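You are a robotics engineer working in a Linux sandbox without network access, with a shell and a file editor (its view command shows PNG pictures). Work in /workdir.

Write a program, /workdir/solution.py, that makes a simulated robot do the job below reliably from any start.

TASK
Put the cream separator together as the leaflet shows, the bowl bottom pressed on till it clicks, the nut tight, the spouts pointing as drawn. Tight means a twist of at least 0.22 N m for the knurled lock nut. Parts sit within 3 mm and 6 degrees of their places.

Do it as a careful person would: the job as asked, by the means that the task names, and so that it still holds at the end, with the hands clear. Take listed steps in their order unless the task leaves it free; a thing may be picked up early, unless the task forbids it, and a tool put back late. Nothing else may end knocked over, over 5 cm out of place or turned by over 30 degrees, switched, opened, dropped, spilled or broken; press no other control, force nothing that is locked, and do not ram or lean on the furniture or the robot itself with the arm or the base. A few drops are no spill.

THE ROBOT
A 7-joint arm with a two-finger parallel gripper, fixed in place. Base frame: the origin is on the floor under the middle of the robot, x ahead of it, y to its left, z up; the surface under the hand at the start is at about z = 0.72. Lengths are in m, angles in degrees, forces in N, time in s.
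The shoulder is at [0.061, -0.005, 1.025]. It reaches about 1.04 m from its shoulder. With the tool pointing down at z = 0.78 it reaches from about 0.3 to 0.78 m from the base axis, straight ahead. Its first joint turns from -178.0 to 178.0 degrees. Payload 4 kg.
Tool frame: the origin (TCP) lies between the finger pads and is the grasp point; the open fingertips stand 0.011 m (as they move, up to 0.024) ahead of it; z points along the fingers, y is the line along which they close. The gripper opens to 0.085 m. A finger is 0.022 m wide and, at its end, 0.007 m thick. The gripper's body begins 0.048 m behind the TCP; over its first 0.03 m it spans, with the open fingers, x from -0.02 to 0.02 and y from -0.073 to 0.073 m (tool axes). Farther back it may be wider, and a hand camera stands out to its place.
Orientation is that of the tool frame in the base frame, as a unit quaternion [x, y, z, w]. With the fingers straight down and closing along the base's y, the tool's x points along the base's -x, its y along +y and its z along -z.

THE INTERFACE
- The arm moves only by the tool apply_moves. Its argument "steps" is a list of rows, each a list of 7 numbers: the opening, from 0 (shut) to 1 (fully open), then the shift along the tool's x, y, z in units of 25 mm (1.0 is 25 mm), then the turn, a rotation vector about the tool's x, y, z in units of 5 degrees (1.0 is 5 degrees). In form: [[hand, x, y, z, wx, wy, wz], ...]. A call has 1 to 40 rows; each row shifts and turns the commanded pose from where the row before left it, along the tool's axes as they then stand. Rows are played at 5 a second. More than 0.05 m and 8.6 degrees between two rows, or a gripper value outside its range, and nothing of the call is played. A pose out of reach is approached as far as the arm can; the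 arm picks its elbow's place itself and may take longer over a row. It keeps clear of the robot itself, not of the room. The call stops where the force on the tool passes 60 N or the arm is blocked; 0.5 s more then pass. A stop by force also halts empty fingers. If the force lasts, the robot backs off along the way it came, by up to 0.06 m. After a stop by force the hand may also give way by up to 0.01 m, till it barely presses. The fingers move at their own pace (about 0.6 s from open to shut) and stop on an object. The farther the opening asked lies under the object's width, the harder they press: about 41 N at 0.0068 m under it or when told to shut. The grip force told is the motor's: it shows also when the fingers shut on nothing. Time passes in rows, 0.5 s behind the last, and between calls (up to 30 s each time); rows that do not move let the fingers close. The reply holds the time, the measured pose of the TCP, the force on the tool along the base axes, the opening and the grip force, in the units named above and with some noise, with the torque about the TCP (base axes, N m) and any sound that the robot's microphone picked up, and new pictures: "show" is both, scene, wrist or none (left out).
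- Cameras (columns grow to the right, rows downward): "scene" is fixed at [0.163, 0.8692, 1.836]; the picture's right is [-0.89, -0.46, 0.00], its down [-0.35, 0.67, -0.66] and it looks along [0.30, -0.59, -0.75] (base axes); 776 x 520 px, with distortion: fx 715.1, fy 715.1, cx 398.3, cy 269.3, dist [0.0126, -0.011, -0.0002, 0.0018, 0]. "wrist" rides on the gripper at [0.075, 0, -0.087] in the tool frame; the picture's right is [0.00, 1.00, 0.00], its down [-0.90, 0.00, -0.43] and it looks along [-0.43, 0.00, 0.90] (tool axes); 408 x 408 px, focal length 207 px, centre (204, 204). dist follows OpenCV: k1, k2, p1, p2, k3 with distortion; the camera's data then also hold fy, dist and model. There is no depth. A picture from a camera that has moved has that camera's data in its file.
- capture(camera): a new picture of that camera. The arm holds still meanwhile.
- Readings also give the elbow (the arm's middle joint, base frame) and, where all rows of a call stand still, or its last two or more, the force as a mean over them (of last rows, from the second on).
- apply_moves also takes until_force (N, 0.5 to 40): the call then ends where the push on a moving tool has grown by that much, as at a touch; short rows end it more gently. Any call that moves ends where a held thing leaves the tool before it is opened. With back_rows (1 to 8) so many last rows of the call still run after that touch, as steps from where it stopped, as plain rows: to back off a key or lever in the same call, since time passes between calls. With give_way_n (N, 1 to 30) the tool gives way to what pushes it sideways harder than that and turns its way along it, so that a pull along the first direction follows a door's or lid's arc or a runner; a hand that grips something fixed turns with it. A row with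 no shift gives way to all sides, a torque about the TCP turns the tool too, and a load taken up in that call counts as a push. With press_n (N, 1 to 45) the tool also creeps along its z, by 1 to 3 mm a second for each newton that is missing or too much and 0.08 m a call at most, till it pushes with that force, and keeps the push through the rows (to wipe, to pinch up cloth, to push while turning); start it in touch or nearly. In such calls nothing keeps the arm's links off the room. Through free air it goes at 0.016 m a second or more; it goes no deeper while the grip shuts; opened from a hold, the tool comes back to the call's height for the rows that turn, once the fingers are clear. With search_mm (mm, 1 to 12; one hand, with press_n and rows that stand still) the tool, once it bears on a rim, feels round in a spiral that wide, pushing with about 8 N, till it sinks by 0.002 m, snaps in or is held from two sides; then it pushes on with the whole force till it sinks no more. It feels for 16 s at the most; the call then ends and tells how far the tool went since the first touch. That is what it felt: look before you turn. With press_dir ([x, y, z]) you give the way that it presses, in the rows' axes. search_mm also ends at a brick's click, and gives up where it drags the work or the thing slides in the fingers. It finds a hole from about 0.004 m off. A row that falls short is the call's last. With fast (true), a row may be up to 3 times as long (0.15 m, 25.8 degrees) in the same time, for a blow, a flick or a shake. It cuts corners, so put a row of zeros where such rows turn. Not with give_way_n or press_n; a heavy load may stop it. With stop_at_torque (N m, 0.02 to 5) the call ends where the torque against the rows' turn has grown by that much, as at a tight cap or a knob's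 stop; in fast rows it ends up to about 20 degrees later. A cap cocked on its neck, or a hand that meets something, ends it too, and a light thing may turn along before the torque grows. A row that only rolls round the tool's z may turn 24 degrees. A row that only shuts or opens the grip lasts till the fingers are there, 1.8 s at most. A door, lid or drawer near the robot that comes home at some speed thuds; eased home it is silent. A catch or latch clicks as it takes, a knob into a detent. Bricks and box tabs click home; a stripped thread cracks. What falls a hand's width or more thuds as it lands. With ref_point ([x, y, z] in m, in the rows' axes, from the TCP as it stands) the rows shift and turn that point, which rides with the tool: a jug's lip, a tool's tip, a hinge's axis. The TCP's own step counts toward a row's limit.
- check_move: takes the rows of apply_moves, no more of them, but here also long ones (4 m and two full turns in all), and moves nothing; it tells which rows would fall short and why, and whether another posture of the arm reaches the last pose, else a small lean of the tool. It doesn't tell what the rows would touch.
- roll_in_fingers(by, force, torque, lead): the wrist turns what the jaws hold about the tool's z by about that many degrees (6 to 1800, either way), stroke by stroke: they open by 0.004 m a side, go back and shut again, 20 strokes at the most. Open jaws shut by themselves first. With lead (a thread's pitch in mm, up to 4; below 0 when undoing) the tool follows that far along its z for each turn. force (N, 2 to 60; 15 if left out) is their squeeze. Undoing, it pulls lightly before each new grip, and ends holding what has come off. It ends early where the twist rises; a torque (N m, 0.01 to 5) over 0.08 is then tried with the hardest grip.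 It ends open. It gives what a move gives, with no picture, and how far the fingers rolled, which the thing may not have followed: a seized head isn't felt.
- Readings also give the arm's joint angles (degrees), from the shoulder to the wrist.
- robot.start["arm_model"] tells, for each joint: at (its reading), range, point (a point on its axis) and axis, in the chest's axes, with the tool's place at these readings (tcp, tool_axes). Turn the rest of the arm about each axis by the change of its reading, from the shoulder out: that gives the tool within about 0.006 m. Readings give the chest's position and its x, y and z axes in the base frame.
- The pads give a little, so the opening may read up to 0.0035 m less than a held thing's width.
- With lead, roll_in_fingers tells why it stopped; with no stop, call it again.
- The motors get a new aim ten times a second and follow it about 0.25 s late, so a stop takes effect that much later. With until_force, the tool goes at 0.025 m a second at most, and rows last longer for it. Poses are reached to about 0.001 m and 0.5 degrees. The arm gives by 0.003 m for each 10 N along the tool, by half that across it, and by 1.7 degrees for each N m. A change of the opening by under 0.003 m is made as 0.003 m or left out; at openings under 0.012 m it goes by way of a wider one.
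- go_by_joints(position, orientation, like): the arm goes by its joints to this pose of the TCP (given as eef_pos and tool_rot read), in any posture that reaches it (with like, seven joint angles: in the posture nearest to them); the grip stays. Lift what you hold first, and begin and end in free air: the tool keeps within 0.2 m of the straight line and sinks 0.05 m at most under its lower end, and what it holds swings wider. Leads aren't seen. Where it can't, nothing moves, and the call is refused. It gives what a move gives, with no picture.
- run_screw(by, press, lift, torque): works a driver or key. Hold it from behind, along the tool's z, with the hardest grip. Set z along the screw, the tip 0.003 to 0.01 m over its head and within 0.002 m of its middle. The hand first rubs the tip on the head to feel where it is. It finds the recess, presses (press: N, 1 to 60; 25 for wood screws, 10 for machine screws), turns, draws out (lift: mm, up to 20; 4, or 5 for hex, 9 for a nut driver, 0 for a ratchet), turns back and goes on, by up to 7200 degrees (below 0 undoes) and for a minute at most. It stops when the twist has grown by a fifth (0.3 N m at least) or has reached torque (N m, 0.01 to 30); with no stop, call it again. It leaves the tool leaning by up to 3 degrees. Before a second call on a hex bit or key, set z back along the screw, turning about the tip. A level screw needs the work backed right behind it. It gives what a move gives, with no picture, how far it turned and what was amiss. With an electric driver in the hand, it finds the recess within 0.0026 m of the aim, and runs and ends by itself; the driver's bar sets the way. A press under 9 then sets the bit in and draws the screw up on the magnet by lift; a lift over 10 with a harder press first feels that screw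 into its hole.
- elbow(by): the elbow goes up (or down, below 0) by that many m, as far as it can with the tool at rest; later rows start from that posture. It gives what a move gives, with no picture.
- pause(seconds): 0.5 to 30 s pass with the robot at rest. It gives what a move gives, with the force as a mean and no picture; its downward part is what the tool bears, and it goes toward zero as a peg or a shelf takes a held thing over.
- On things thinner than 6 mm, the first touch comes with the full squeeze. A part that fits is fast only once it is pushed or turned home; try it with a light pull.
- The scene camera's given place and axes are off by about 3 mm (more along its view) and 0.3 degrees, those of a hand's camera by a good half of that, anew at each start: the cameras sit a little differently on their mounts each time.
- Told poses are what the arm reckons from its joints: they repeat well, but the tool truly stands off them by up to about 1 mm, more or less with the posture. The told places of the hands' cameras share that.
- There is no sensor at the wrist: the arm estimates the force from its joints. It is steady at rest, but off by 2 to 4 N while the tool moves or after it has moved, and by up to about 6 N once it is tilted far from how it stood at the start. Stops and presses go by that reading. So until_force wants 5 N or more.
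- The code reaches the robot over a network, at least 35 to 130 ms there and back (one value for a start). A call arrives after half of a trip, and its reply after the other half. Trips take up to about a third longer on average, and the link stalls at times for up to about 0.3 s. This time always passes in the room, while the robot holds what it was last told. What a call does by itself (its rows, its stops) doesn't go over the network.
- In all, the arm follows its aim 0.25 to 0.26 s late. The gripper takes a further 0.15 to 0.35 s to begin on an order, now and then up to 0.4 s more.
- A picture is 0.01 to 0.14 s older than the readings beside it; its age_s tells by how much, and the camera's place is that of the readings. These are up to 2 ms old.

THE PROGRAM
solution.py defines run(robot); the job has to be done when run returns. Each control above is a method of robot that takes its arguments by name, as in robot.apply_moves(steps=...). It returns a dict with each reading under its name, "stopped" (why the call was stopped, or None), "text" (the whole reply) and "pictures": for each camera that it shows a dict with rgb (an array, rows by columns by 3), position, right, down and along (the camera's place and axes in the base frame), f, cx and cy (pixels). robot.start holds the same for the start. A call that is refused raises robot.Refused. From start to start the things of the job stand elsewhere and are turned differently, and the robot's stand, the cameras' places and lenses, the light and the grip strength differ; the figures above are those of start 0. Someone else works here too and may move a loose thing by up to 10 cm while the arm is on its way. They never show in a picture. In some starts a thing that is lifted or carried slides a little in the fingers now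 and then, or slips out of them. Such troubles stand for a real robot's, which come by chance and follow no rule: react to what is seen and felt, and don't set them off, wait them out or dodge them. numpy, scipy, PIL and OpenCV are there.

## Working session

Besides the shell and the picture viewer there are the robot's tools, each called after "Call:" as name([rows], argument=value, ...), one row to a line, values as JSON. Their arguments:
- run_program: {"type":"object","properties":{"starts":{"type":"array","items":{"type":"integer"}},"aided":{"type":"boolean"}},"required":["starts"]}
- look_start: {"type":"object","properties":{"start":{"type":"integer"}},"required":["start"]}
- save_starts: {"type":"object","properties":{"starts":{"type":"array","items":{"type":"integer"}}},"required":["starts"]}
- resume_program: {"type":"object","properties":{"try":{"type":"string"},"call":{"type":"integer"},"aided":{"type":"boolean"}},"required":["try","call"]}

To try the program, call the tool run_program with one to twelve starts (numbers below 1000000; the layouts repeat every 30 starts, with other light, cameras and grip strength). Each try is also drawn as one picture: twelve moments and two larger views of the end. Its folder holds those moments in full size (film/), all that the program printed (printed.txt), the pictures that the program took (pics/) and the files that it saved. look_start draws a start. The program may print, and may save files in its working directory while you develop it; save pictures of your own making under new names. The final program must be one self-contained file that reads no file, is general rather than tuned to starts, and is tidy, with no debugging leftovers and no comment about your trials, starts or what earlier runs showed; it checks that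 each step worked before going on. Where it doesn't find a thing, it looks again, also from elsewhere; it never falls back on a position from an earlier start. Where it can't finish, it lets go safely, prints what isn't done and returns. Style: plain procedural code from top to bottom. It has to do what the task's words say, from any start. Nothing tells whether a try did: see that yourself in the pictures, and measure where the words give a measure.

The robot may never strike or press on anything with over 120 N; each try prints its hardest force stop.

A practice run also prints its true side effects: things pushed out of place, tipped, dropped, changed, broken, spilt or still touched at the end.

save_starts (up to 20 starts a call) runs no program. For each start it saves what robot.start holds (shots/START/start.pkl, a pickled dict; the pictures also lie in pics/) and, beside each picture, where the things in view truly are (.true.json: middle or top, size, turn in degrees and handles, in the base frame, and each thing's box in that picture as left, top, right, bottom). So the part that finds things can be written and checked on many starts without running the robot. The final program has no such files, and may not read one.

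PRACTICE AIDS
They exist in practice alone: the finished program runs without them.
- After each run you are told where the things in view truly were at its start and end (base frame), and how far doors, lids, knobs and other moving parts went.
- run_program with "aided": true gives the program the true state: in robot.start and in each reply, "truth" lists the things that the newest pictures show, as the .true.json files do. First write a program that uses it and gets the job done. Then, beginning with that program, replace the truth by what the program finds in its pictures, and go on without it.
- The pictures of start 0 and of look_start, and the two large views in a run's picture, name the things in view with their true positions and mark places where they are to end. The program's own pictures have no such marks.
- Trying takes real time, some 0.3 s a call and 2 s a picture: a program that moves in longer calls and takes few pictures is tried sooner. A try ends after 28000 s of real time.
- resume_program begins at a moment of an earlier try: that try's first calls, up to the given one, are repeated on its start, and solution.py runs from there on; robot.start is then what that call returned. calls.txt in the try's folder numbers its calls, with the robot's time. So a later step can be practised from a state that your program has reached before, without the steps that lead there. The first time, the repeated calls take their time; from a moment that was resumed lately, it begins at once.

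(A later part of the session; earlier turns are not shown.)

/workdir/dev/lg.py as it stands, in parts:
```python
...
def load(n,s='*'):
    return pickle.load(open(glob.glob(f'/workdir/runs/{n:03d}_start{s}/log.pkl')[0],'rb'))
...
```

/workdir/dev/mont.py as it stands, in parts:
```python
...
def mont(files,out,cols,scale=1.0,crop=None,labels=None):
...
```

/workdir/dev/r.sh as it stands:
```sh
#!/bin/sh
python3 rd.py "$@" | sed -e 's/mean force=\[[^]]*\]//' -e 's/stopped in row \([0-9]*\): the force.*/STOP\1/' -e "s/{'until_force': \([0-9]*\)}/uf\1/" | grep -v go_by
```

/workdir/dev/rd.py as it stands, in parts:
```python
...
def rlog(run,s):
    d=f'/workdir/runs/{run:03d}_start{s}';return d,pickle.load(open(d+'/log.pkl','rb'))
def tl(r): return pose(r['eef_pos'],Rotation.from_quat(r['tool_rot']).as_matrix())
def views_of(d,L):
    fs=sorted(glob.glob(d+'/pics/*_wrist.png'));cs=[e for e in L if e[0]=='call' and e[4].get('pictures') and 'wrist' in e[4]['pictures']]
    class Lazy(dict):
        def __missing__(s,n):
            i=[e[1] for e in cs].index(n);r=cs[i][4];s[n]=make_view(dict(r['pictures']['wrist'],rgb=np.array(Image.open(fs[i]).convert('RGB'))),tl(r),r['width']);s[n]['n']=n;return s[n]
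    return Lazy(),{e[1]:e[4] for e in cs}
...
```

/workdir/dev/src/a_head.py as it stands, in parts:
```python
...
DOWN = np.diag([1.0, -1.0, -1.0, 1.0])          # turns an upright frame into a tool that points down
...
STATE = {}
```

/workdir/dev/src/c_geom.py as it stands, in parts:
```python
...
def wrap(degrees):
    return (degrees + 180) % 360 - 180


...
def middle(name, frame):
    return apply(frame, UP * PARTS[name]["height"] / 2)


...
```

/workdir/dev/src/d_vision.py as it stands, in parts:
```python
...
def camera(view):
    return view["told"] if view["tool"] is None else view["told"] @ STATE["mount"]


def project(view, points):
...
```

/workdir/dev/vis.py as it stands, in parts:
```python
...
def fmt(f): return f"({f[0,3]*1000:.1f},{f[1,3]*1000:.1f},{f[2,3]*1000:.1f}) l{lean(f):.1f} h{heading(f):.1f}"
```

```bash
cd /workdir/dev; ./r.sh 22 23 277 372 | cut -c1-260
```

```text
277 apply t452 (578.0,116.0,878.5) l29.8 h17.9 F[1, 3, -1] w70.1/0  
278 apply t453 (578.1,115.4,919.4) l29.6 h17.7 F[1, 2, -2] w70.1/0  
    fit bowl hood v[279] q0.69 (579.5,115.5,821.5) l0.1 h179.9 d[-0.3, 0.2, 1.2] err[-0.5, 0.4, 1.3] z820.2 tilt0
    fit bowl hood v[279] q0.70 (579.5,115.6,822.0) l0.5 h179.9 d[-0.3, 0.4, 1.7] err[-0.4, 0.4, 1.8] z820.2 tilt0
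    fit bowl hood v[279] q0.70 (579.5,115.6,822.2) l0.6 h179.9 d[-0.3, 0.4, 1.9] err[-0.4, 0.5, 2.0] z820.2 tilt0
  # sits_at bowl hood -> True cpu 0.1
  # check bowl hood -> None cpu 0.1
  # mount bowl hood -> None cpu 3.5
  # plan_grip lock nut -> w32 d1 (-2.4,-2.8,29.6)l20.0h50 cpu 0.7
280 apply t457 (578.0,115.4,919.4) l29.8 h17.7 F[1, 2, -2] w41.8/0   
    fit lock nut v[283] q0.73 (654.8,545.0,726.8) l7.2 h-0.0 d[-0.6, -0.3, 0.4] 
    fit lock nut v[283] q0.71 (654.9,546.4,727.0) l0.0 h-0.0 d[0.1, 1.4, 0.0] 
    fit lock nut v[283] q0.72 (654.9,546.4,727.6) l1.1 h-0.0 d[-0.1, -0.0, 0.6] 
    fit lock nut v[283] q0.71 (654.9,546.5,727.0) l0.0 h-0.0 d[0.1, 0.1, 0.0] 
  # plan_grip lock nut -> w32 d1 (-2.1,-2.5,29.8)l20.0h50 cpu 0.6
284 apply t465 (653.1,543.7,778.0) l20.2 h50.3 F[0, 1, -1] w41.8/0  
    fit lock nut v[285] q0.63 (654.6,546.3,726.8) l3.8 h-0.1 d[-0.3, -0.2, -0.2] 
    fit lock nut v[285] q0.60 (655.1,546.5,727.0) l0.0 h-0.1 d[0.5, 0.2, -0.0] 
    fit lock nut v[283, 285] q0.66 (654.8,546.3,726.9) l2.3 h-0.1 d[-0.3, -0.2, -0.1] 
    fit lock nut v[283, 285] q0.65 (655.0,546.5,727.0) l0.0 h-0.1 d[0.3, 0.2, -0.0] 
286 apply t467 (652.8,544.2,770.6) l20.1 h50.2 F[0, 1, 0] w41.8/0  
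287 apply t468 (653.4,544.6,756.3) l20.0 h50.2 F[2, 2, 0] w41.8/0 uf7 
288 apply t469 (653.6,544.1,756.5) l20.1 h49.9 F[2, 0, -1] w32.5/33   
  # grasp lock nut -> None cpu 1.5
289 apply t471 (653.8,544.2,786.6) l20.1 h49.9 F[2, 2, -2] w32.5/33  
290 apply t472 (653.8,544.2,826.2) l20.1 h49.9 F[1, 2, -2] w32.5/33  
    fit lock nut v[291] q0.49 (655.3,546.1,796.5) l0.1 h-0.1 d[0.1, -0.4, -0.6] 
    fit lock nut v[291] q0.58 (655.1,545.7,795.8) l5.4 h-0.1 d[-0.2, -0.9, -1.2] 
    fit lock nut v[291] q0.59 (655.0,545.5,796.4) l8.1 h-0.0 d[-0.2, -1.0, -0.7] 
  # lift lock nut -> None cpu 0.1
    fit lock nut v[293] q0.41 (564.1,110.7,914.6) l0.1 h-32.0 d[-0.0, 0.1, 0.3] 
    fit lock nut v[293] q0.42 (564.4,110.8,915.0) l2.4 h-31.9 d[0.3, 0.2, 0.7] 
    fit lock nut v[293] q0.42 (562.6,110.5,914.6) l7.6 h-32.0 d[-1.5, -0.1, 0.2] 
    fit lock nut v[293] q0.41 (561.4,110.9,908.3) l2.8 h-31.9 d[-2.6, 0.3, 4.0] 
    fit lock nut v[293] q0.37 (561.1,111.4,906.3) l3.2 h-32.2 d[-2.9, 0.8, 12.0] 
    fit lock nut v[293] q0.49 (562.3,109.7,915.5) l13.2 h-32.4 d[5.6, 1.4, -1.4] 
    fit lock nut v[293] q0.43 (562.1,110.8,915.2) l11.5 h-32.4 d[1.8, 1.4, 0.1] 
    fit lock nut v[293] q0.52 (564.7,110.7,913.9) l10.4 h-32.3 d[-3.3, -1.2, -0.7] 
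    fit lock nut v[293] q0.47 (565.4,110.9,915.4) l12.9 h-32.6 d[-6.4, -2.2, -0.4] 
    fit bowl bottom v[293] q0.38 (578.0,111.4,807.7) l0.0 h179.9 d[-1.7, -3.9, 0.0] 
294 apply t480 (577.0,109.1,926.0) l19.4 h17.4 F[2, 2, -2] w32.5/33  
    fit lock nut v[295] q0.53 (577.7,111.4,895.5) l0.0 h-31.7 d[-0.0, -0.1, -0.0] 
    fit lock nut v[295] q0.54 (577.7,111.4,895.4) l1.0 h-31.7 d[-0.1, -0.1, -0.1] 
    fit lock nut v[295] q0.54 (577.6,111.5,895.4) l1.4 h-31.7 d[-0.1, -0.1, -0.1] 
296 apply t482 (576.6,108.9,918.3) l19.4 h17.4 F[2, 2, -1] w32.5/32 uf7 
297 apply t482 (577.4,109.1,913.5) l19.4 h17.4 F[2, 3, -1] w32.5/32 uf7 
298 apply t484 (577.1,108.6,907.1) l19.4 h17.4 F[2, 2, 0] w32.5/32 uf7 STOP7
299 apply t486 (577.1,108.6,907.1) l19.4 h17.4 F[2, 2, 0] w42.5/0    heard=thud
  # put lock nut -> None cpu 1.8
300 apply t487 (576.8,108.7,937.1) l19.5 h17.4 F[1, 2, -1] w42.5/0  
301 apply t488 (576.2,108.8,942.3) l19.4 h17.4 F[0, 2, -1] w42.5/0  
    fit lock nut v[302] q0.24 (578.7,110.5,876.7) l0.0 h179.9 d[0.6, -0.8, -0.3] 
    fit lock nut v[302] q0.19 (576.3,113.3,878.0) l0.6 h179.9 d[-1.7, 2.0, 1.0] 
    fit lock nut v[302] q0.23 (576.3,115.8,878.2) l5.2 h-179.8 d[-1.7, 4.5, 1.2] 
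  # sits_at lock nut -> False cpu 0.1
    fit lock nut v[304, 306, 310, 314] q0.11 (577.9,111.4,877.0) l0.1 h179.9 d[-0.2, 0.0, -0.0] 
    fit lock nut v[304, 306, 310, 314] q0.11 (577.8,111.3,877.0) l1.2 h179.9 d[-0.2, -0.1, -0.0] 
    fit lock nut v[304, 306, 310, 314] q0.18 (579.3,116.9,867.7) l4.3 h179.9 d[1.2, 5.5, -9.3] 
  # sits_at lock nut -> False cpu 0.3
  # check lock nut -> it does not sit right cpu 0.7
315 apply t507 (516.5,200.0,969.0) l10.1 h24.1 F[0, 2, -1] w42.5/0  
316 apply t508 (516.8,200.2,969.0) l10.1 h24.1 F[0, 1, -1] w85.3/0   
    fit lock nut v[318, 320, 322, 324] q0.09 (577.8,111.2,877.9) l0.0 h179.9 d[-0.2, -0.1, 0.9] 
    fit lock nut v[318, 320, 322, 324] q0.09 (578.0,111.2,878.1) l1.5 h179.9 d[-0.0, -0.1, 1.1] 
    fit lock nut v[318, 320, 322, 324] q0.15 (579.6,116.4,871.9) l2.7 h179.9 d[1.5, 5.0, -5.1] 
  # sits_at lock nut -> False cpu 0.3
  # candidates lock nut -> [] cpu 1.0
  # candidates lock nut -> [] cpu 1.3
  # candidates lock nut -> [(0.71, '(726.0,153.1,719.6)l7.4h1')] cpu 3.5
  # candidates lock nut -> [(0.28, '(730.7,153.6,734.8)l59.8h1')] cpu 3.8
  # find_again lock nut -> True cpu 13.1
  # plan_grip lock nut -> w32 d1 (1.7,-0.3,29.5)l0.0h-10 cpu 0.7
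333 apply t546 (517.6,205.5,929.9) l9.9 h24.8 F[2, 0, 0] w42.5/0   
    fit lock nut v[335] q0.52 (724.7,154.0,717.0) l3.6 h0.8 d[-1.3, 0.9, -2.6] 
    fit lock nut v[335] q0.45 (725.0,154.5,720.0) l0.0 h0.8 d[0.3, 0.5, -0.0] 
    fit lock nut v[335] q0.50 (724.4,154.4,717.5) l0.8 h0.8 d[-0.6, -0.1, -2.5] 
    fit lock nut v[335] q0.45 (725.0,154.5,720.0) l0.0 h0.8 d[0.6, 0.1, -0.0] 
  # plan_grip lock nut -> w32 d4.5 (0.0,-0.0,26.0)l0.0h180 cpu 0.7
    fit lock nut v[337] q0.66 (725.5,154.7,718.9) l2.7 h0.7 d[0.5, 0.1, -1.1] 
    fit lock nut v[337] q0.56 (725.3,154.7,719.9) l0.0 h0.7 d[-0.2, 0.1, -0.1] 
    fit lock nut v[335, 337] q0.54 (724.8,154.6,719.8) l3.3 h0.7 d[-0.7, -0.1, -1.0] 
    fit lock nut v[335, 337] q0.49 (725.3,154.7,719.9) l0.0 h0.7 d[0.4, 0.0, -0.1] 
338 apply t563 (725.5,154.9,760.0) l0.1 h-179.5 F[1, 1, 0] w42.5/0  
339 apply t564 (725.6,154.4,746.6) l0.1 h-179.5 F[0, 0, 1] w42.5/0 uf7 
340 apply t565 (725.6,154.6,746.5) l0.1 h-179.5 F[0, 0, 1] w32.5/34   
  # grasp lock nut -> None cpu 1.6
341 apply t567 (725.6,154.7,776.1) l0.1 h-179.5 F[1, 0, -2] w32.5/35  
342 apply t568 (725.6,154.3,817.0) l0.1 h-179.5 F[1, 1, -1] w32.5/35  
    fit lock nut v[343] q0.49 (726.0,154.8,789.9) l0.1 h0.7 d[0.7, 0.5, -0.2] 
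    fit lock nut v[343] q0.50 (726.2,154.8,789.5) l0.6 h0.7 d[1.0, 0.6, -0.6] 
    fit lock nut v[343] q0.54 (727.3,154.8,788.2) l3.2 h0.7 d[2.0, 0.5, -2.0] 
    fit lock nut v[343] q0.55 (727.9,154.8,787.4) l3.6 h0.7 d[2.6, 0.6, 7.3] 
    fit lock nut v[343] q0.54 (728.2,154.9,786.9) l3.5 h0.7 d[3.0, 0.6, 16.8] 
    fit lock nut v[343] q0.37 (728.7,154.4,789.6) l29.5 h0.1 d[-2.1, 0.1, -1.8] 
    fit lock nut v[343] q0.53 (727.9,154.9,787.4) l4.1 h0.3 d[-0.2, 0.6, -3.0] 
    fit lock nut v[343] q0.53 (725.8,154.8,789.8) l3.2 h1.2 d[3.4, 0.5, -0.7] 
    fit lock nut v[343] q0.44 (722.8,155.1,793.4) l9.4 h1.4 d[3.0, 0.9, 1.8] 
  # lift lock nut -> None cpu 0.1
    fit lock nut v[346] q0.55 (561.9,108.3,914.0) l0.1 h-167.2 d[-0.1, 0.3, -0.3] 
    fit lock nut v[346] q0.59 (562.0,108.4,914.1) l1.7 h-167.2 d[-0.1, 0.3, -0.3] 
    fit lock nut v[346] q0.60 (561.9,108.4,913.9) l2.0 h-167.2 d[-0.1, 0.3, -0.4] 
    fit bowl bottom v[346] q0.58 (580.4,114.7,807.6) l0.0 h179.9 d[2.3, 3.4, -0.0] 
347 apply t581 (580.1,115.3,922.8) l0.4 h12.5 F[0, 1, 0] w32.5/35  
    fit lock nut v[348] q0.50 (579.4,114.8,895.3) l0.1 h-167.2 d[-0.1, 0.1, -0.3] 
    fit lock nut v[348] q0.54 (579.5,114.8,895.3) l1.9 h-167.2 d[-0.0, 0.1, -0.4] 
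    fit lock nut v[348] q0.55 (579.5,114.8,895.2) l2.1 h-167.2 d[-0.0, 0.1, -0.4] 
349 apply t583 (581.7,114.7,915.1) l0.4 h12.5 F[-1, 0, 0] w32.5/34 uf7 
350 apply t584 (580.8,114.3,910.6) l0.4 h12.5 F[0, 1, 1] w32.5/35 uf7 
351 apply t586 (580.7,115.1,902.1) l0.4 h12.5 F[-2, 1, 6] w32.5/34 uf7 
352 apply t588 (580.5,115.1,902.5) l0.4 h12.5 F[0, 1, 0] w42.5/0   
  # put lock nut -> None cpu 2.0
353 apply t589 (581.2,115.2,928.5) l0.4 h12.5 F[1, 1, -1] w42.5/0  
354 apply t590 (580.9,115.1,933.5) l0.4 h12.5 F[0, 0, -1] w42.5/0  
    fit lock nut v[355] q0.19 (580.3,116.2,876.8) l0.0 h179.9 d[-0.1, 1.5, -0.2] 
    fit lock nut v[355] q0.41 (582.0,115.6,871.0) l3.4 h179.9 d[1.6, 0.9, -6.0] 
    fit lock nut v[355] q0.54 (581.7,115.3,868.7) l6.8 h179.8 d[1.3, 0.6, -8.3] 
  # sits_at lock nut -> True cpu 0.1
  # check lock nut -> None cpu 0.1
357 apply t594 (580.6,114.9,894.2) l0.1 h13.0 F[0, -1, 1] w42.5/0 uf7 
358 apply t595 (580.5,114.9,894.7) l0.1 h13.0 F[0, -1, 1] w42.5/0  
359 roll_ t660 (578.8,115.7,894.6) l0.3 h-167.3 F[2, 2, 0] w48.0/0 {'by': 900, 'force': 15, 'torque': 0.35, 'lead': 2}   fingers rolled=900.0 strokes=6
360 apply t661 (580.1,114.1,894.6) l0.3 h-167.3 F[0, 1, 0] w41.8/0  
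361 roll_ t722 (579.9,115.7,895.0) l0.7 h172.4 F[0, 0, 0] w47.7/0 {'by': 900, 'force': 15, 'torque': 0.35, 'lead': 2}   fingers rolled=740.0 strokes=5
362 apply t723 (579.7,114.6,894.7) l0.3 h172.5 F[1, -1, 0] w41.5/0  
363 roll_ t784 (579.2,115.2,895.4) l0.3 h172.3 F[1, 1, -1] w47.7/0 {'by': 900, 'force': 15, 'torque': 0.35, 'lead': 2}   fingers rolled=720.0 strokes=5
364 apply t785 (580.4,115.2,894.8) l0.3 h172.2 F[0, 0, 1] w41.5/0  
365 roll_ t845 (580.4,114.9,894.2) l0.3 h172.4 F[1, 0, 1] w47.7/0 {'by': 900, 'force': 15, 'torque': 0.35, 'lead': 2}   fingers rolled=720.0 strokes=5
366 apply t847 (580.6,114.4,894.7) l0.3 h172.4 F[1, 0, 1] w41.5/0  
367 roll_ t906 (579.9,114.5,894.1) l0.5 h172.4 F[1, 1, 1] w47.7/0 {'by': 900, 'force': 15, 'torque': 0.35, 'lead': 2}   fingers rolled=720.0 strokes=5
368 apply t908 (579.8,114.6,894.9) l0.1 h172.4 F[0, 1, 1] w41.5/0  
369 roll_ t968 (579.8,114.7,894.2) l0.7 h172.4 F[1, 1, 0] w47.7/0 {'by': 900, 'force': 15, 'torque': 0.35, 'lead': 2}   fingers rolled=720.0 strokes=5
  # tighten lock nut -> it did not get tight cpu 0.4
370 apply t969 (580.0,115.3,934.5) l0.8 h172.4 F[2, 0, 0] w41.5/0  
371 apply t970 (580.2,115.0,933.8) l0.7 h172.4 F[2, 0, 0] w85.3/0   
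```

```bash
cd /workdir/dev; cat pv.py; python3 pv.py 22 23 1.2 3 335 337 346 348 355 373; cat ../runs/022_start23/calls.txt | sed -n '350,362p' | cut -c1-250; python3 - <<'E'
from rd import *
d,L=rlog(22,23)
for e in L:
    if e[0]=='call' and e[1] in (351,352,359,361): print(e[1],e[4]['text'][:900]);print()
E
```

```text
"""pv.py RUN START scale cols n1 n2 ... [crop=x0,y0,x1,y1]: montage of the wrist pictures of these calls"""
from rd import *
a=[x for x in sys.argv[1:] if '=' not in x];o=dict(x.split('=') for x in sys.argv[1:] if '=' in x)
d,L=rlog(int(a[0]),a[1]);W,R=views_of(d,L)
ns=[int(x) for x in a[4:]] or [e[1] for e in L if e[0]=="call" and e[4].get("pictures") and e[2]!="start"]
ims=[np.uint8(255*W[n]['rgb'][:,:,::-1]**0.8) for n in ns]
mont(ims,'m1.png',int(a[3]),float(a[2]),[int(x) for x in o['crop'].split(',')] if 'crop' in o else None,ns)
350 584.0 s apply_moves
351 586.0 s apply_moves
352 587.9 s apply_moves
353 589.4 s apply_moves
354 590.2 s apply_moves
355 591.0 s apply_moves
356 592.0 s go_by_joints
357 594.2 s apply_moves
358 595.0 s apply_moves
359 659.6 s roll_in_fingers
360 660.9 s apply_moves
361 721.6 s roll_in_fingers
362 723.0 s apply_moves
351 t: 586.0
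eef_pos: [0.5807, 0.1151, 0.9021]
tool_rot: [0.994, 0.109, -0.003, 0.001]
ft_force: [-2.4, 0.6, 5.5]
ft_torque: [-0.06, 0.03, 0.16]
width: 0.0325
gripper_force: 34.4
joint angles: [12.7, 37.7, 0.6, 80.0, -0.4, 62.8, 0.4]
elbow: [0.3122, 0.051, 1.358]
joints allow a turn about the tool's z of: [220.0, -220.0]
chest position: [-0.0003, -0.0, 1.0248]
chest axes: [[1.0, 0.0, 0.0002], [0.0, 1.0, 0.0], [-0.0002, 0.0, 1.0]]

352 t: 587.9
eef_pos: [0.5805, 0.1151, 0.9025]
tool_rot: [0.994, 0.109, -0.003, 0.001]
ft_force: [0.3, 0.7, 0.1]
mean force: [0.19, 0.78, -0.05]
ft_torque: [-0.05, -0.03, 0.09]
width: 0.0425
gripper_force: 0.0
joint angles: [12.7, 37.6, 0.6, 80.1, -0.3, 62.7, 0.4]
elbow: [0.3122, 0.051, 1.358]
joints allow a turn about the tool's z of: [220.0, -220.0]
chest position: [-0.0001, -0.0, 1.0248]
chest axes: [[1.0, 0.0, 0.0], [0.0, 1.0, 0.0], [0.0, 0.0, 1.0]]

359 t: 659.6
eef_pos: [0.5788, 0.1157, 0.8946]
tool_rot: [-0.111, 0.994, -0.003, 0.0]
ft_force: [1.7, 1.7, -0.2]
mean force: [2.08, 1.68, 0.14]
ft_torque: [-0.23, 0.06, 0.02]
width: 0.048
gripper_force: 0.1
joint angles: [36.8, 42.7, 43.3, 82.7, -30.0, 66.6, -156.5]
elbow: [0.2949, 0.167, 1.3309]
chest position: [-0.0001, -0.0, 1.0248]
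chest axes: [[1.0, 0.0, 0.0], [0.0, 1.0, 0.0], [0.0, 0.0, 1.0]]
fingers rolled: 900.0
strokes: 6

361 t: 721.6
eef_pos: [0.5799, 0.1157, 0.895]
tool_rot: [0.066, 0.998, -0.005, 0.003]
ft_force: [0.5, -0.1, -0.2]
mean force: [0.45, -0.05, -0.18]
ft_torque: [-0.04, 0.04, 0.0]
width: 0.0477
gripper_force: 0.1
joint angles: [38.9, 43.8, 47.5, 82.8, -32.9, 67.7, -174.6]
elbow: [0.294, 0.179, 1.3251]
chest position: [-0.0001, -0.0, 1.0248]
chest axes: [[1.0, 0.0, 0.0], [0.0, 1.0, 0.0], [0.0, 0.0, 1.0]]
fingers rolled: 740.0
strokes: 5
```

View /workdir/dev/m1.png

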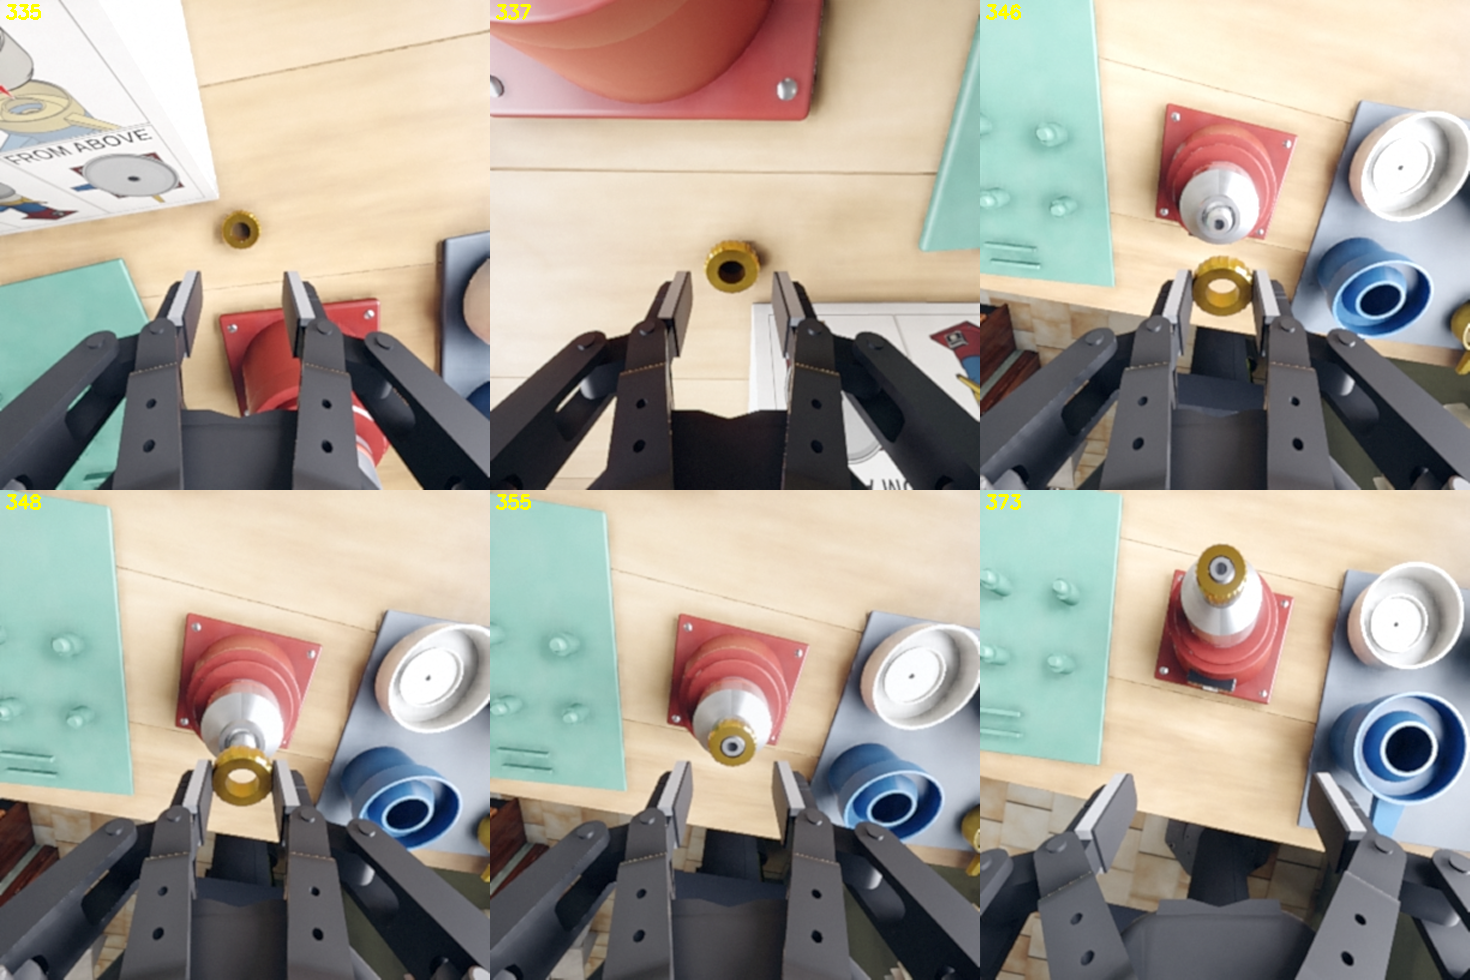

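```bash
cd /workdir/dev; python3 - <<'E'
from rd import *
ims=[]
for run,s,ns in ((22,23,(283,285,291,295,335,337,346,348)),(22,24,(301,303,363,365))):
    d,L=rlog(run,s);W,R=views_of(d,L)
    for n in ns:
        fs=[e for e in L if e[0]=='fit' and e[3] and e[3][-1]==n and e[1]=='lock nut']
        if not fs: print('none',n);continue
        e=fs[0];STATE['mount']=e[8]
        c=project(W[n],middle('lock nut',e[6])[None])[0].astype(int)
        im=np.uint8(255*W[n]['rgb'][:,:,::-1]**0.8)
        h=int(207*0.024/np.linalg.norm(camera(W[n])[:3,3]-e[6][:3,3]))
        ims.append(cv2.putText(cv2.resize(im[c[1]-h:c[1]+h,c[0]-h:c[0]+h],(360,360),interpolation=cv2.INTER_CUBIC),f'{s}:{n}',(5,20),0,0.7,(0,0,255),2))
mont(ims,'m1.png',4)
E
ls ../runs/022_start23/film | head -20
```

```text
00_0s.png
01_79s.png
02_134s.png
03_187s.png
04_291s.png
05_450s.png
06_784s.png
07_1074s.png
08_1337s.png
09_1589s.png
10_1964s.png
11_2340s.png
```

View /workdir/dev/m1.png

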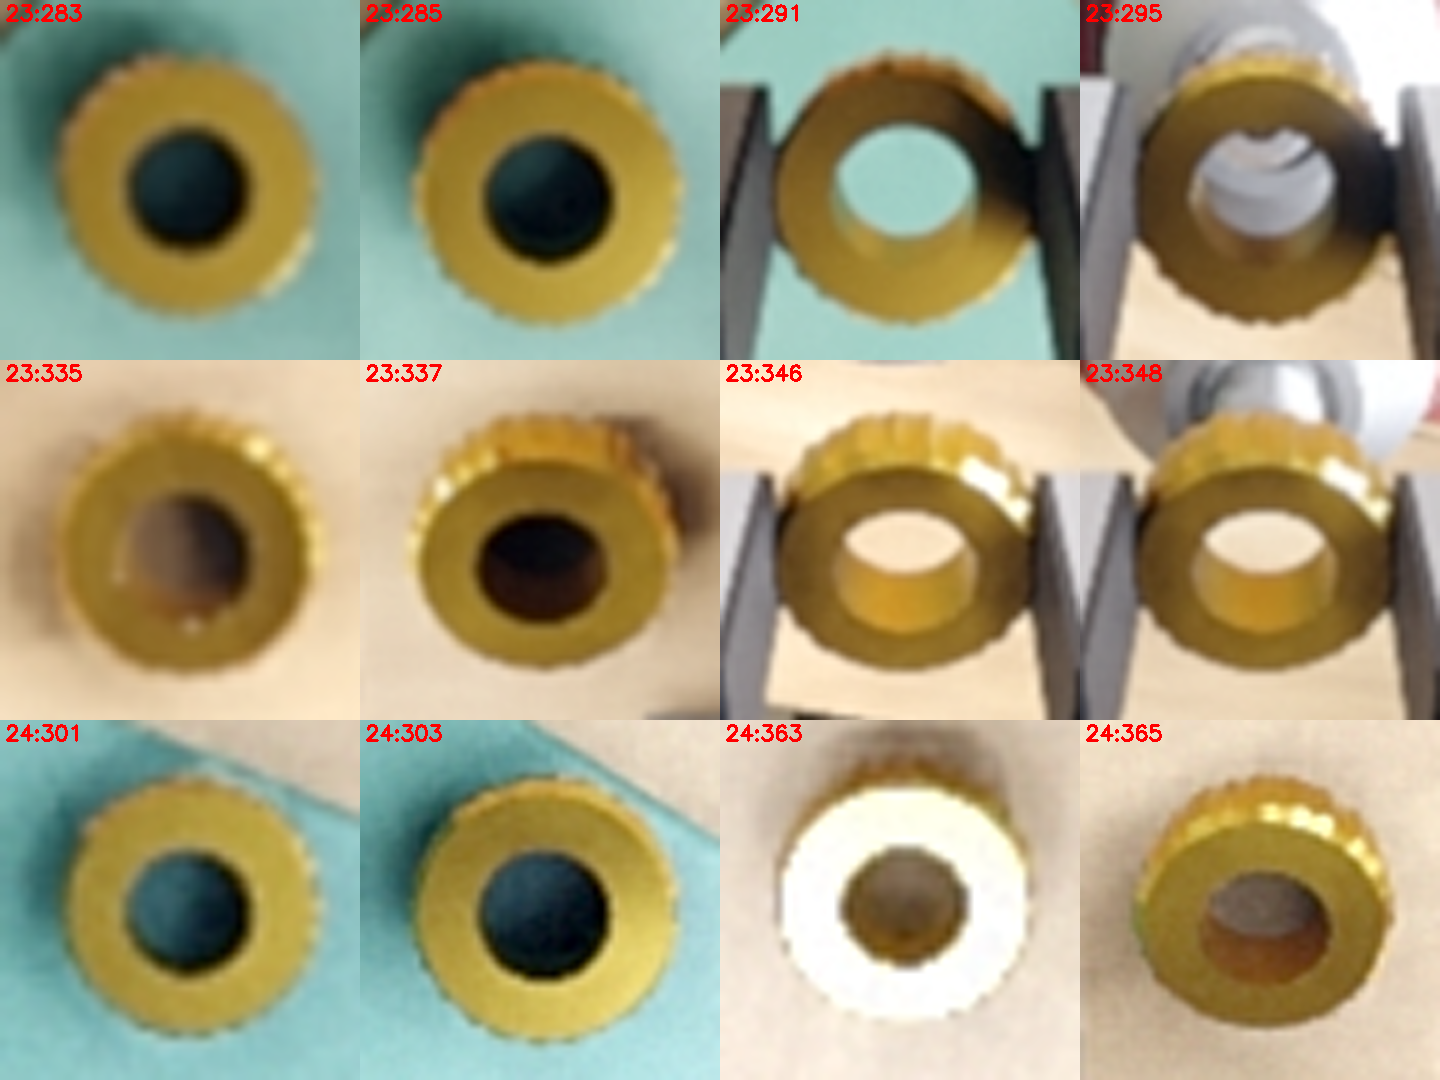

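```bash
cd /workdir/dev; python3 - <<'E'
from rd import *
d,L=rlog(22,23)
last=None
for e in L:
    if e[0]=='call' and e[4].get('truth'):
        for t in e[4]['truth']:
            if 'nut' in t['name']: print(e[1],t)
print(set(t['name'] for e in L if e[0]=='call' for t in e[4].get('truth') or []))
d,L=rlog(22,24)
for e in L:
    if e[0]=='call' and e[4].get('truth') and e[1]>465 and e[1]<600:
        for t in e[4]['truth']:
            if t['name'].endswith('float'):
                s=(t.get('middle') or t.get('centre'),t.get('tilt'))
                if s!=last: print(e[1],{k:v for k,v in t.items() if k not in('name','box','size')})
                last=s
E
python3 -c "
from PIL import Image
print(Image.open('/workdir/runs/022_start23/film.png').size)"
```

```text
{'skim milk spout', 'float', 'cone disc', 'cream spout', 'milk tank', 'tap pin', 'top disc', 'float chamber', 'separator base', 'bowl hood', 'rubber ring'}
466 {'centre': [0.744, 0.553, 0.735], 'yaw': 42.0, 'tilt': 0, 'foot_top_z': [0.727, 0.744]}
479 {'centre': [0.744, 0.554, 0.736], 'yaw': 42.0, 'tilt': 0, 'foot_top_z': [0.727, 0.744]}
480 {'centre': [0.745, 0.553, 0.765], 'yaw': 42.0, 'tilt': 0, 'foot_top_z': [0.757, 0.774]}
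481 {'centre': [0.744, 0.554, 0.805], 'yaw': 42.0, 'tilt': 0, 'foot_top_z': [0.796, 0.813]}
482 {'centre': [0.744, 0.553, 0.805], 'yaw': 42.0, 'tilt': 0, 'foot_top_z': [0.796, 0.814]}
483 {'centre': [0.75, 0.594, 0.729], 'yaw': -51.0, 'tilt': 179, 'foot_top_z': [0.719, 0.738]}
484 {'centre': [0.75, 0.594, 0.728], 'yaw': -51.0, 'tilt': 180, 'foot_top_z': [0.72, 0.737]}
503 {'centre': [0.751, 0.593, 0.729], 'yaw': -51.0, 'tilt': 180, 'foot_top_z': [0.72, 0.737]}
504 {'centre': [0.75, 0.593, 0.758], 'yaw': -51.0, 'tilt': 180, 'foot_top_z': [0.749, 0.766]}
505 {'centre': [0.75, 0.593, 0.798], 'yaw': -51.0, 'tilt': 180, 'foot_top_z': [0.79, 0.807]}
507 {'centre': [0.72, 0.567, 1.064], 'yaw': -51.0, 'tilt': 180, 'foot_top_z': [1.056, 1.073]}
508 {'centre': [0.478, -0.085, 1.063], 'yaw': -171.0, 'tilt': 180, 'foot_top_z': [1.054, 1.072]}
509 {'centre': [0.478, -0.085, 0.795], 'yaw': -171.0, 'tilt': 180, 'foot_top_z': [0.787, 0.804]}
510 {'centre': [0.479, -0.085, 0.736], 'yaw': -171.0, 'tilt': 180, 'foot_top_z': [0.727, 0.744]}
511 {'centre': [0.479, -0.085, 0.735], 'yaw': -171.0, 'tilt': 180, 'foot_top_z': [0.727, 0.744]}
530 {'centre': [0.479, -0.085, 0.736], 'yaw': -171.0, 'tilt': 180, 'foot_top_z': [0.727, 0.744]}
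531 {'centre': [0.479, -0.085, 0.765], 'yaw': -171.0, 'tilt': 180, 'foot_top_z': [0.756, 0.774]}
532 {'centre': [0.478, -0.085, 0.805], 'yaw': -171.0, 'tilt': 180, 'foot_top_z': [0.797, 0.814]}
533 {'centre': [0.479, -0.085, 0.805], 'yaw': -171.0, 'tilt': 180, 'foot_top_z': [0.796, 0.814]}
534 {'centre': [0.479, -0.135, 0.798], 'yaw': -171.0, 'tilt': 180, 'foot_top_z': [0.789, 0.807]}
535 {'centre': [0.479, -0.135, 0.738], 'yaw': -171.0, 'tilt': 180, 'foot_top_z': [0.729, 0.746]}
536 {'centre': [0.479, -0.135, 0.735], 'yaw': -171.0, 'tilt': 180, 'foot_top_z': [0.727, 0.744]}
552 {'centre': [0.548, -0.097, 0.735], 'yaw': -171.0, 'tilt': 180, 'foot_top_z': [0.727, 0.744]}
553 {'centre': [0.565, -0.088, 0.735], 'yaw': -171.0, 'tilt': 180, 'foot_top_z': [0.727, 0.744]}
590 {'centre': [0.564, -0.088, 0.736], 'yaw': -171.0, 'tilt': 180, 'foot_top_z': [0.727, 0.744]}
591 {'centre': [0.564, -0.088, 0.765], 'yaw': -171.0, 'tilt': 180, 'foot_top_z': [0.756, 0.774]}
592 {'centre': [0.565, -0.088, 0.806], 'yaw': -171.0, 'tilt': 180, 'foot_top_z': [0.797, 0.815]}
593 {'centre': [0.564, -0.088, 0.805], 'yaw': -171.0, 'tilt': 180, 'foot_top_z': [0.797, 0.814]}
594 {'centre': [0.545, -0.085, 0.886], 'yaw': -171.0, 'tilt': 180, 'foot_top_z': [0.877, 0.894]}
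595 {'centre': [0.579, -0.17, 0.898], 'yaw': -8.0, 'tilt': 62, 'foot_top_z': [0.86, 0.936]}
598 {'centre': [0.578, -0.17, 0.939], 'yaw': -8.0, 'tilt': 62, 'foot_top_z': [0.901, 0.976]}
(1280, 1000)
```

View /workdir/runs/022_start23/film.png

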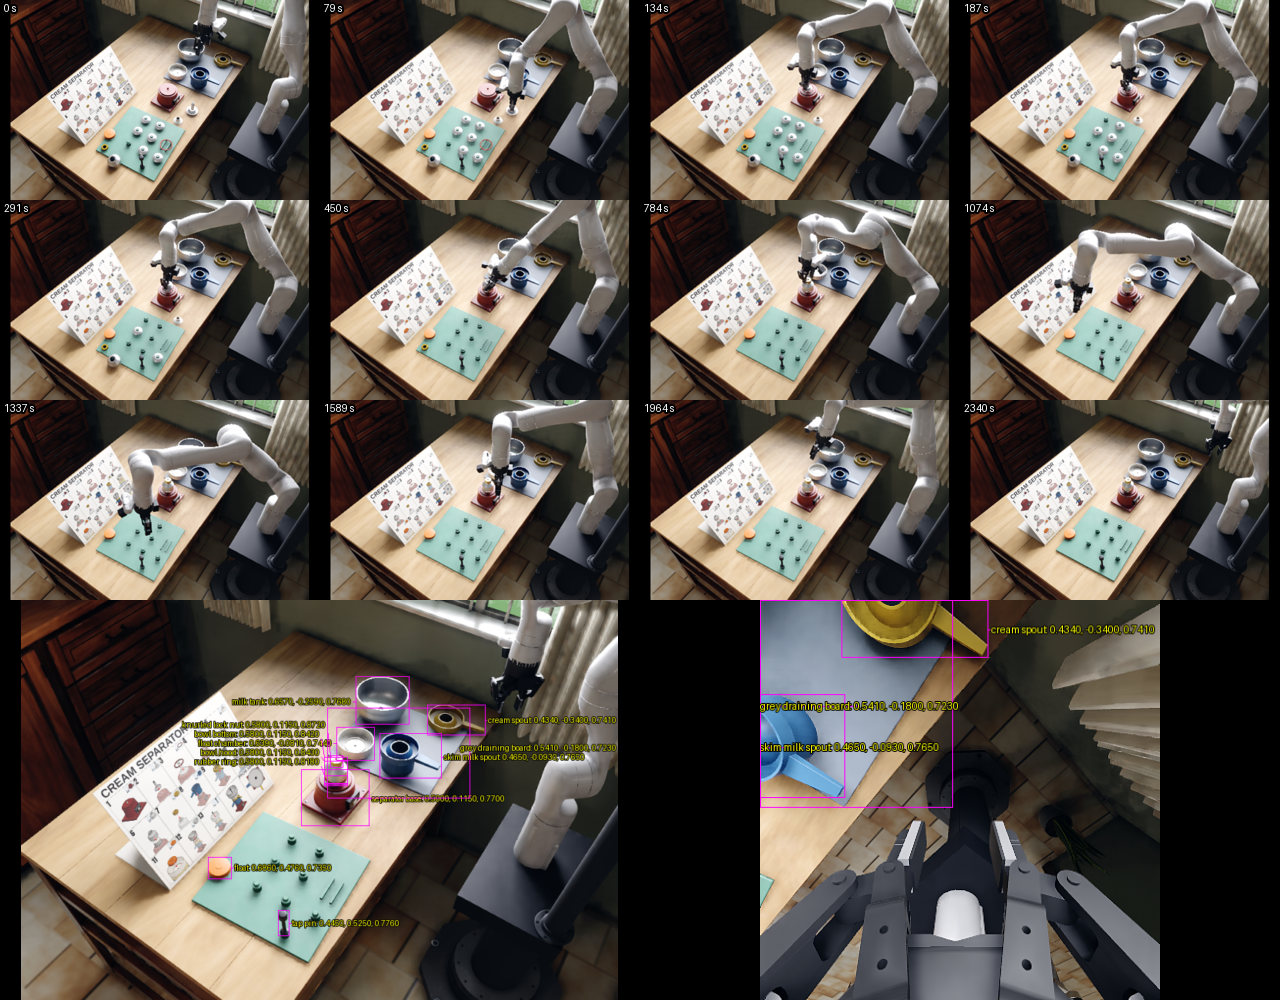

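```bash
cd /workdir/dev; python3 - <<'E'
from rd import *
d,L=rlog(22,24)
n=0
for e in L:
    if e[0]=='call': n=e[1]
    if 578<=n<=604:
        if e[0]=='call':
            r=e[4];a=e[3]
            print(n,e[2],fmt(tl(r)@DOWN),np.round(r['joint angles']).astype(int).tolist(),'like',np.round(a['like']).astype(int).tolist() if 'like' in a else '',np.round(a['position'],3).tolist() if 'position' in a else '',r['stopped'] or '')
        elif e[0]=='say': print('  #',e[1][:200])
print(L[0][4]['arm_model']['range'])
import collections
for run in (21,22):
  for d in sorted(glob.glob(f'/workdir/runs/0{run}_start*')):
    try: L=pickle.load(open(d+'/log.pkl','rb'))
    except: continue
    dev=[(e[1],np.abs(wrap(np.array(e[4]['joint angles'])-e[3]['like'])).max()) for e in L if e[0]=='call' and e[2]=='go_by_joints' and not e[4]['stopped']]
    ref=[e[1] for e in L if e[0]=='call' and e[2]=='go_by_joints' and e[4]['stopped'] and 'refused' in e[4]['stopped']]
    print(d[-11:],len(dev),'big dev',[(n,int(x)) for n,x in dev if x>25][:8],'refused',ref[:8])
E
```

```text
578 go_by_joints (448.0,35.6,990.0) l0.2 h5.8 [4, 14, -1, 101, 0, 65, 0] like [5, 15, 0, 100, 0, 65, 1] [0.449, 0.035, 0.99] 
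579 apply_moves (448.2,35.3,989.8) l0.2 h5.7 [4, 14, -1, 100, 0, 65, 0] like   
  # candidates float -> [(0.62, '(563.9,-87.4,729.1)l2.4h0')] cpu 5.3
  # candidates float -> [] cpu 13.1
  # candidates float -> [(0.68, '(564.1,-88.0,744.1)l175.9h45'), (0.28, '(474.7,-444.3,779.1)l127.7h-179')] cpu 7.0
  # find_again float -> True cpu 46.3
  # plan_grip float -> w56 d1.5 (-4.7,-8.1,-7.4)l135.0h60 cpu 1.0
580 apply_moves (449.0,35.5,989.8) l0.2 h6.2 [4, 15, -1, 100, 0, 65, 1] like   
581 go_by_joints (543.8,-53.0,899.4) l40.8 h119.0 [17, 31, -1, 113, 62, 47, 53] like [18, 31, 0, 112, 62, 47, 53] [0.544, -0.053, 0.9] 
582 go_by_joints (544.2,-53.1,836.4) l40.9 h118.8 [18, 39, 0, 115, 72, 42, 39] like [18, 39, 0, 115, 72, 42, 39] [0.544, -0.053, 0.837] 
583 apply_moves (543.9,-52.8,836.7) l40.8 h118.8 [18, 39, 0, 115, 71, 42, 39] like   
  # plan_grip float -> w56 d1.5 (7.2,-6.0,-7.4)l135.0h140 cpu 0.9
584 go_by_joints (543.7,-52.7,960.3) l41.1 h118.9 [17, 24, -1, 109, 55, 52, 64] like [18, 24, 0, 109, 54, 52, 64] [0.544, -0.053, 0.96] 
585 go_by_joints (560.1,-74.3,959.7) l39.2 h39.4 [4, 56, 2, 45, 21, 111, 38] like [4, 56, 0, 45, 22, 112, 38] [0.56, -0.074, 0.96] 
586 go_by_joints (579.9,-76.6,780.9) l39.3 h39.5 [4, 71, 2, 46, 20, 96, 33] like [3, 71, 0, 47, 21, 97, 32] [0.58, -0.077, 0.782] 
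587 apply_moves (580.1,-76.7,781.2) l39.2 h39.4 [4, 71, 2, 46, 20, 96, 33] like   
588 apply_moves (578.2,-76.5,773.8) l47.5 h38.4 [7, 78, 4, 37, 22, 105, 32] like   
589 apply_moves (571.8,-81.2,750.4) l47.5 h38.4 [7, 78, 4, 40, 22, 102, 31] like   
590 apply_moves (571.9,-81.2,750.7) l47.5 h38.4 [7, 78, 4, 40, 22, 102, 31] like   
  # grasp float -> None cpu 2.1
591 apply_moves (571.7,-81.3,779.8) l47.5 h38.4 [7, 76, 5, 41, 22, 103, 32] like   
592 apply_moves (572.2,-81.3,821.0) l47.4 h38.4 [7, 72, 5, 41, 22, 106, 33] like   
593 apply_moves (572.4,-81.5,820.3) l47.4 h38.4 [7, 72, 5, 41, 22, 106, 33] like   
  # lift float -> None cpu 0.1
  # plan_setting_down float -> (23.7, '(478.5,-134.6,753.1)l64.0h162') cpu 0.1
594 go_by_joints (552.7,-78.7,900.5) l47.5 h38.4 [6, 63, 0, 47, 26, 110, 33] like [6, 63, 0, 47, 26, 110, 33] [0.553, -0.079, 0.9] 
595 go_by_joints (569.2,-153.8,899.3) l70.4 h-61.0 [14, 47, -1, 120, 101, 68, -168] like [15, 47, 0, 121, 101, 67, -168] [0.569, -0.154, 0.9] 
596 go_by_joints (569.2,-153.8,899.3) l70.4 h-61.0 [14, 47, -1, 120, 101, 68, -168] like [25, 61, 0, 133, 100, 72, 164] [0.473, -0.125, 0.818] refused: it found no way there; nothing moved
597 go_by_joints (569.2,-153.8,899.3) l70.4 h-61.0 [14, 47, -1, 120, 101, 68, -168] like [-17, 32, 0, 92, 0, 56, 1] [0.521, -0.14, 0.9] refused: it found no way there; nothing moved
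  # set_down float -> refused: it found no way there; nothing moved cpu 0.3
  # put float -> refused: it found no way there; nothing moved cpu 2.4
598 apply_moves (568.5,-153.9,939.7) l70.3 h-61.2 [14, 41, -2, 121, 98, 68, -162] like   
  # plan_setting_down float -> (23.7, '(478.5,-134.6,753.1)l64.0h162') cpu 0.1
599 go_by_joints (568.5,-153.9,939.7) l70.3 h-61.2 [14, 41, -2, 121, 98, 68, -162] like [25, 61, 0, 133, 100, 72, 164] [0.473, -0.125, 0.818] refused: it found no way there; nothing moved
600 go_by_joints (568.5,-153.9,939.7) l70.3 h-61.2 [14, 41, -2, 121, 98, 68, -162] like [-17, 32, 0, 92, 0, 56, 1] [0.521, -0.14, 0.9] refused: it found no way there; nothing moved
  # set_down float -> refused: it found no way there; nothing moved cpu 0.2
  # put float -> refused: it found no way there; nothing moved cpu 0.2
601 apply_moves (568.6,-153.7,979.9) l70.2 h-61.0 [14, 35, -2, 120, 95, 67, -154] like   
  # plan_setting_down float -> (23.7, '(478.5,-134.6,753.1)l64.0h162') cpu 0.1
602 go_by_joints (568.6,-153.7,979.9) l70.2 h-61.0 [14, 35, -2, 120, 95, 67, -154] like [25, 61, 0, 133, 100, 72, 164] [0.473, -0.125, 0.818] refused: it found no way there; nothing moved
603 go_by_joints (520.6,-139.5,899.6) l0.3 h-16.3 [-17, 31, 0, 92, 0, 56, 1] like [-17, 32, 0, 92, 0, 56, 1] [0.521, -0.14, 0.9] 
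604 go_by_joints (520.6,-139.5,899.6) l0.3 h-16.3 [-17, 31, 0, 92, 0, 56, 1] like [15, 47, 0, 121, 101, 67, -168] [0.569, -0.154, 0.9] refused: it found no way there; nothing moved
  # set_down float -> refused: it found no way there; nothing moved cpu 0.2
[[-175.0, 175.0], [-126.0, 126.0], [-175.0, 175.0], [2.0, 145.0], [-175.0, 175.0], [-117.0, 117.0], [-175.0, 175.0]]
021_start11 153 big dev [] refused []
021_start17 193 big dev [] refused []
021_start18 118 big dev [] refused []
021_start19 98 big dev [] refused []
021_start20 88 big dev [] refused []
021_start21 96 big dev [] refused []
021_start22 116 big dev [] refused [492, 494, 496, 498, 500, 502, 528, 530]
/021_start6 73 big dev [] refused []
022_start11 97 big dev [] refused []
022_start12 104 big dev [] refused []
022_start14 103 big dev [] refused []
022_start15 113 big dev [] refused []
022_start16 95 big dev [] refused []
022_start17 93 big dev [] refused []
022_start22 109 big dev [] refused []
022_start23 292 big dev [] refused [716, 718]
022_start24 169 big dev [] refused [596, 597, 599, 600, 602, 604, 606, 608]
/022_start6 87 big dev [] refused []
```

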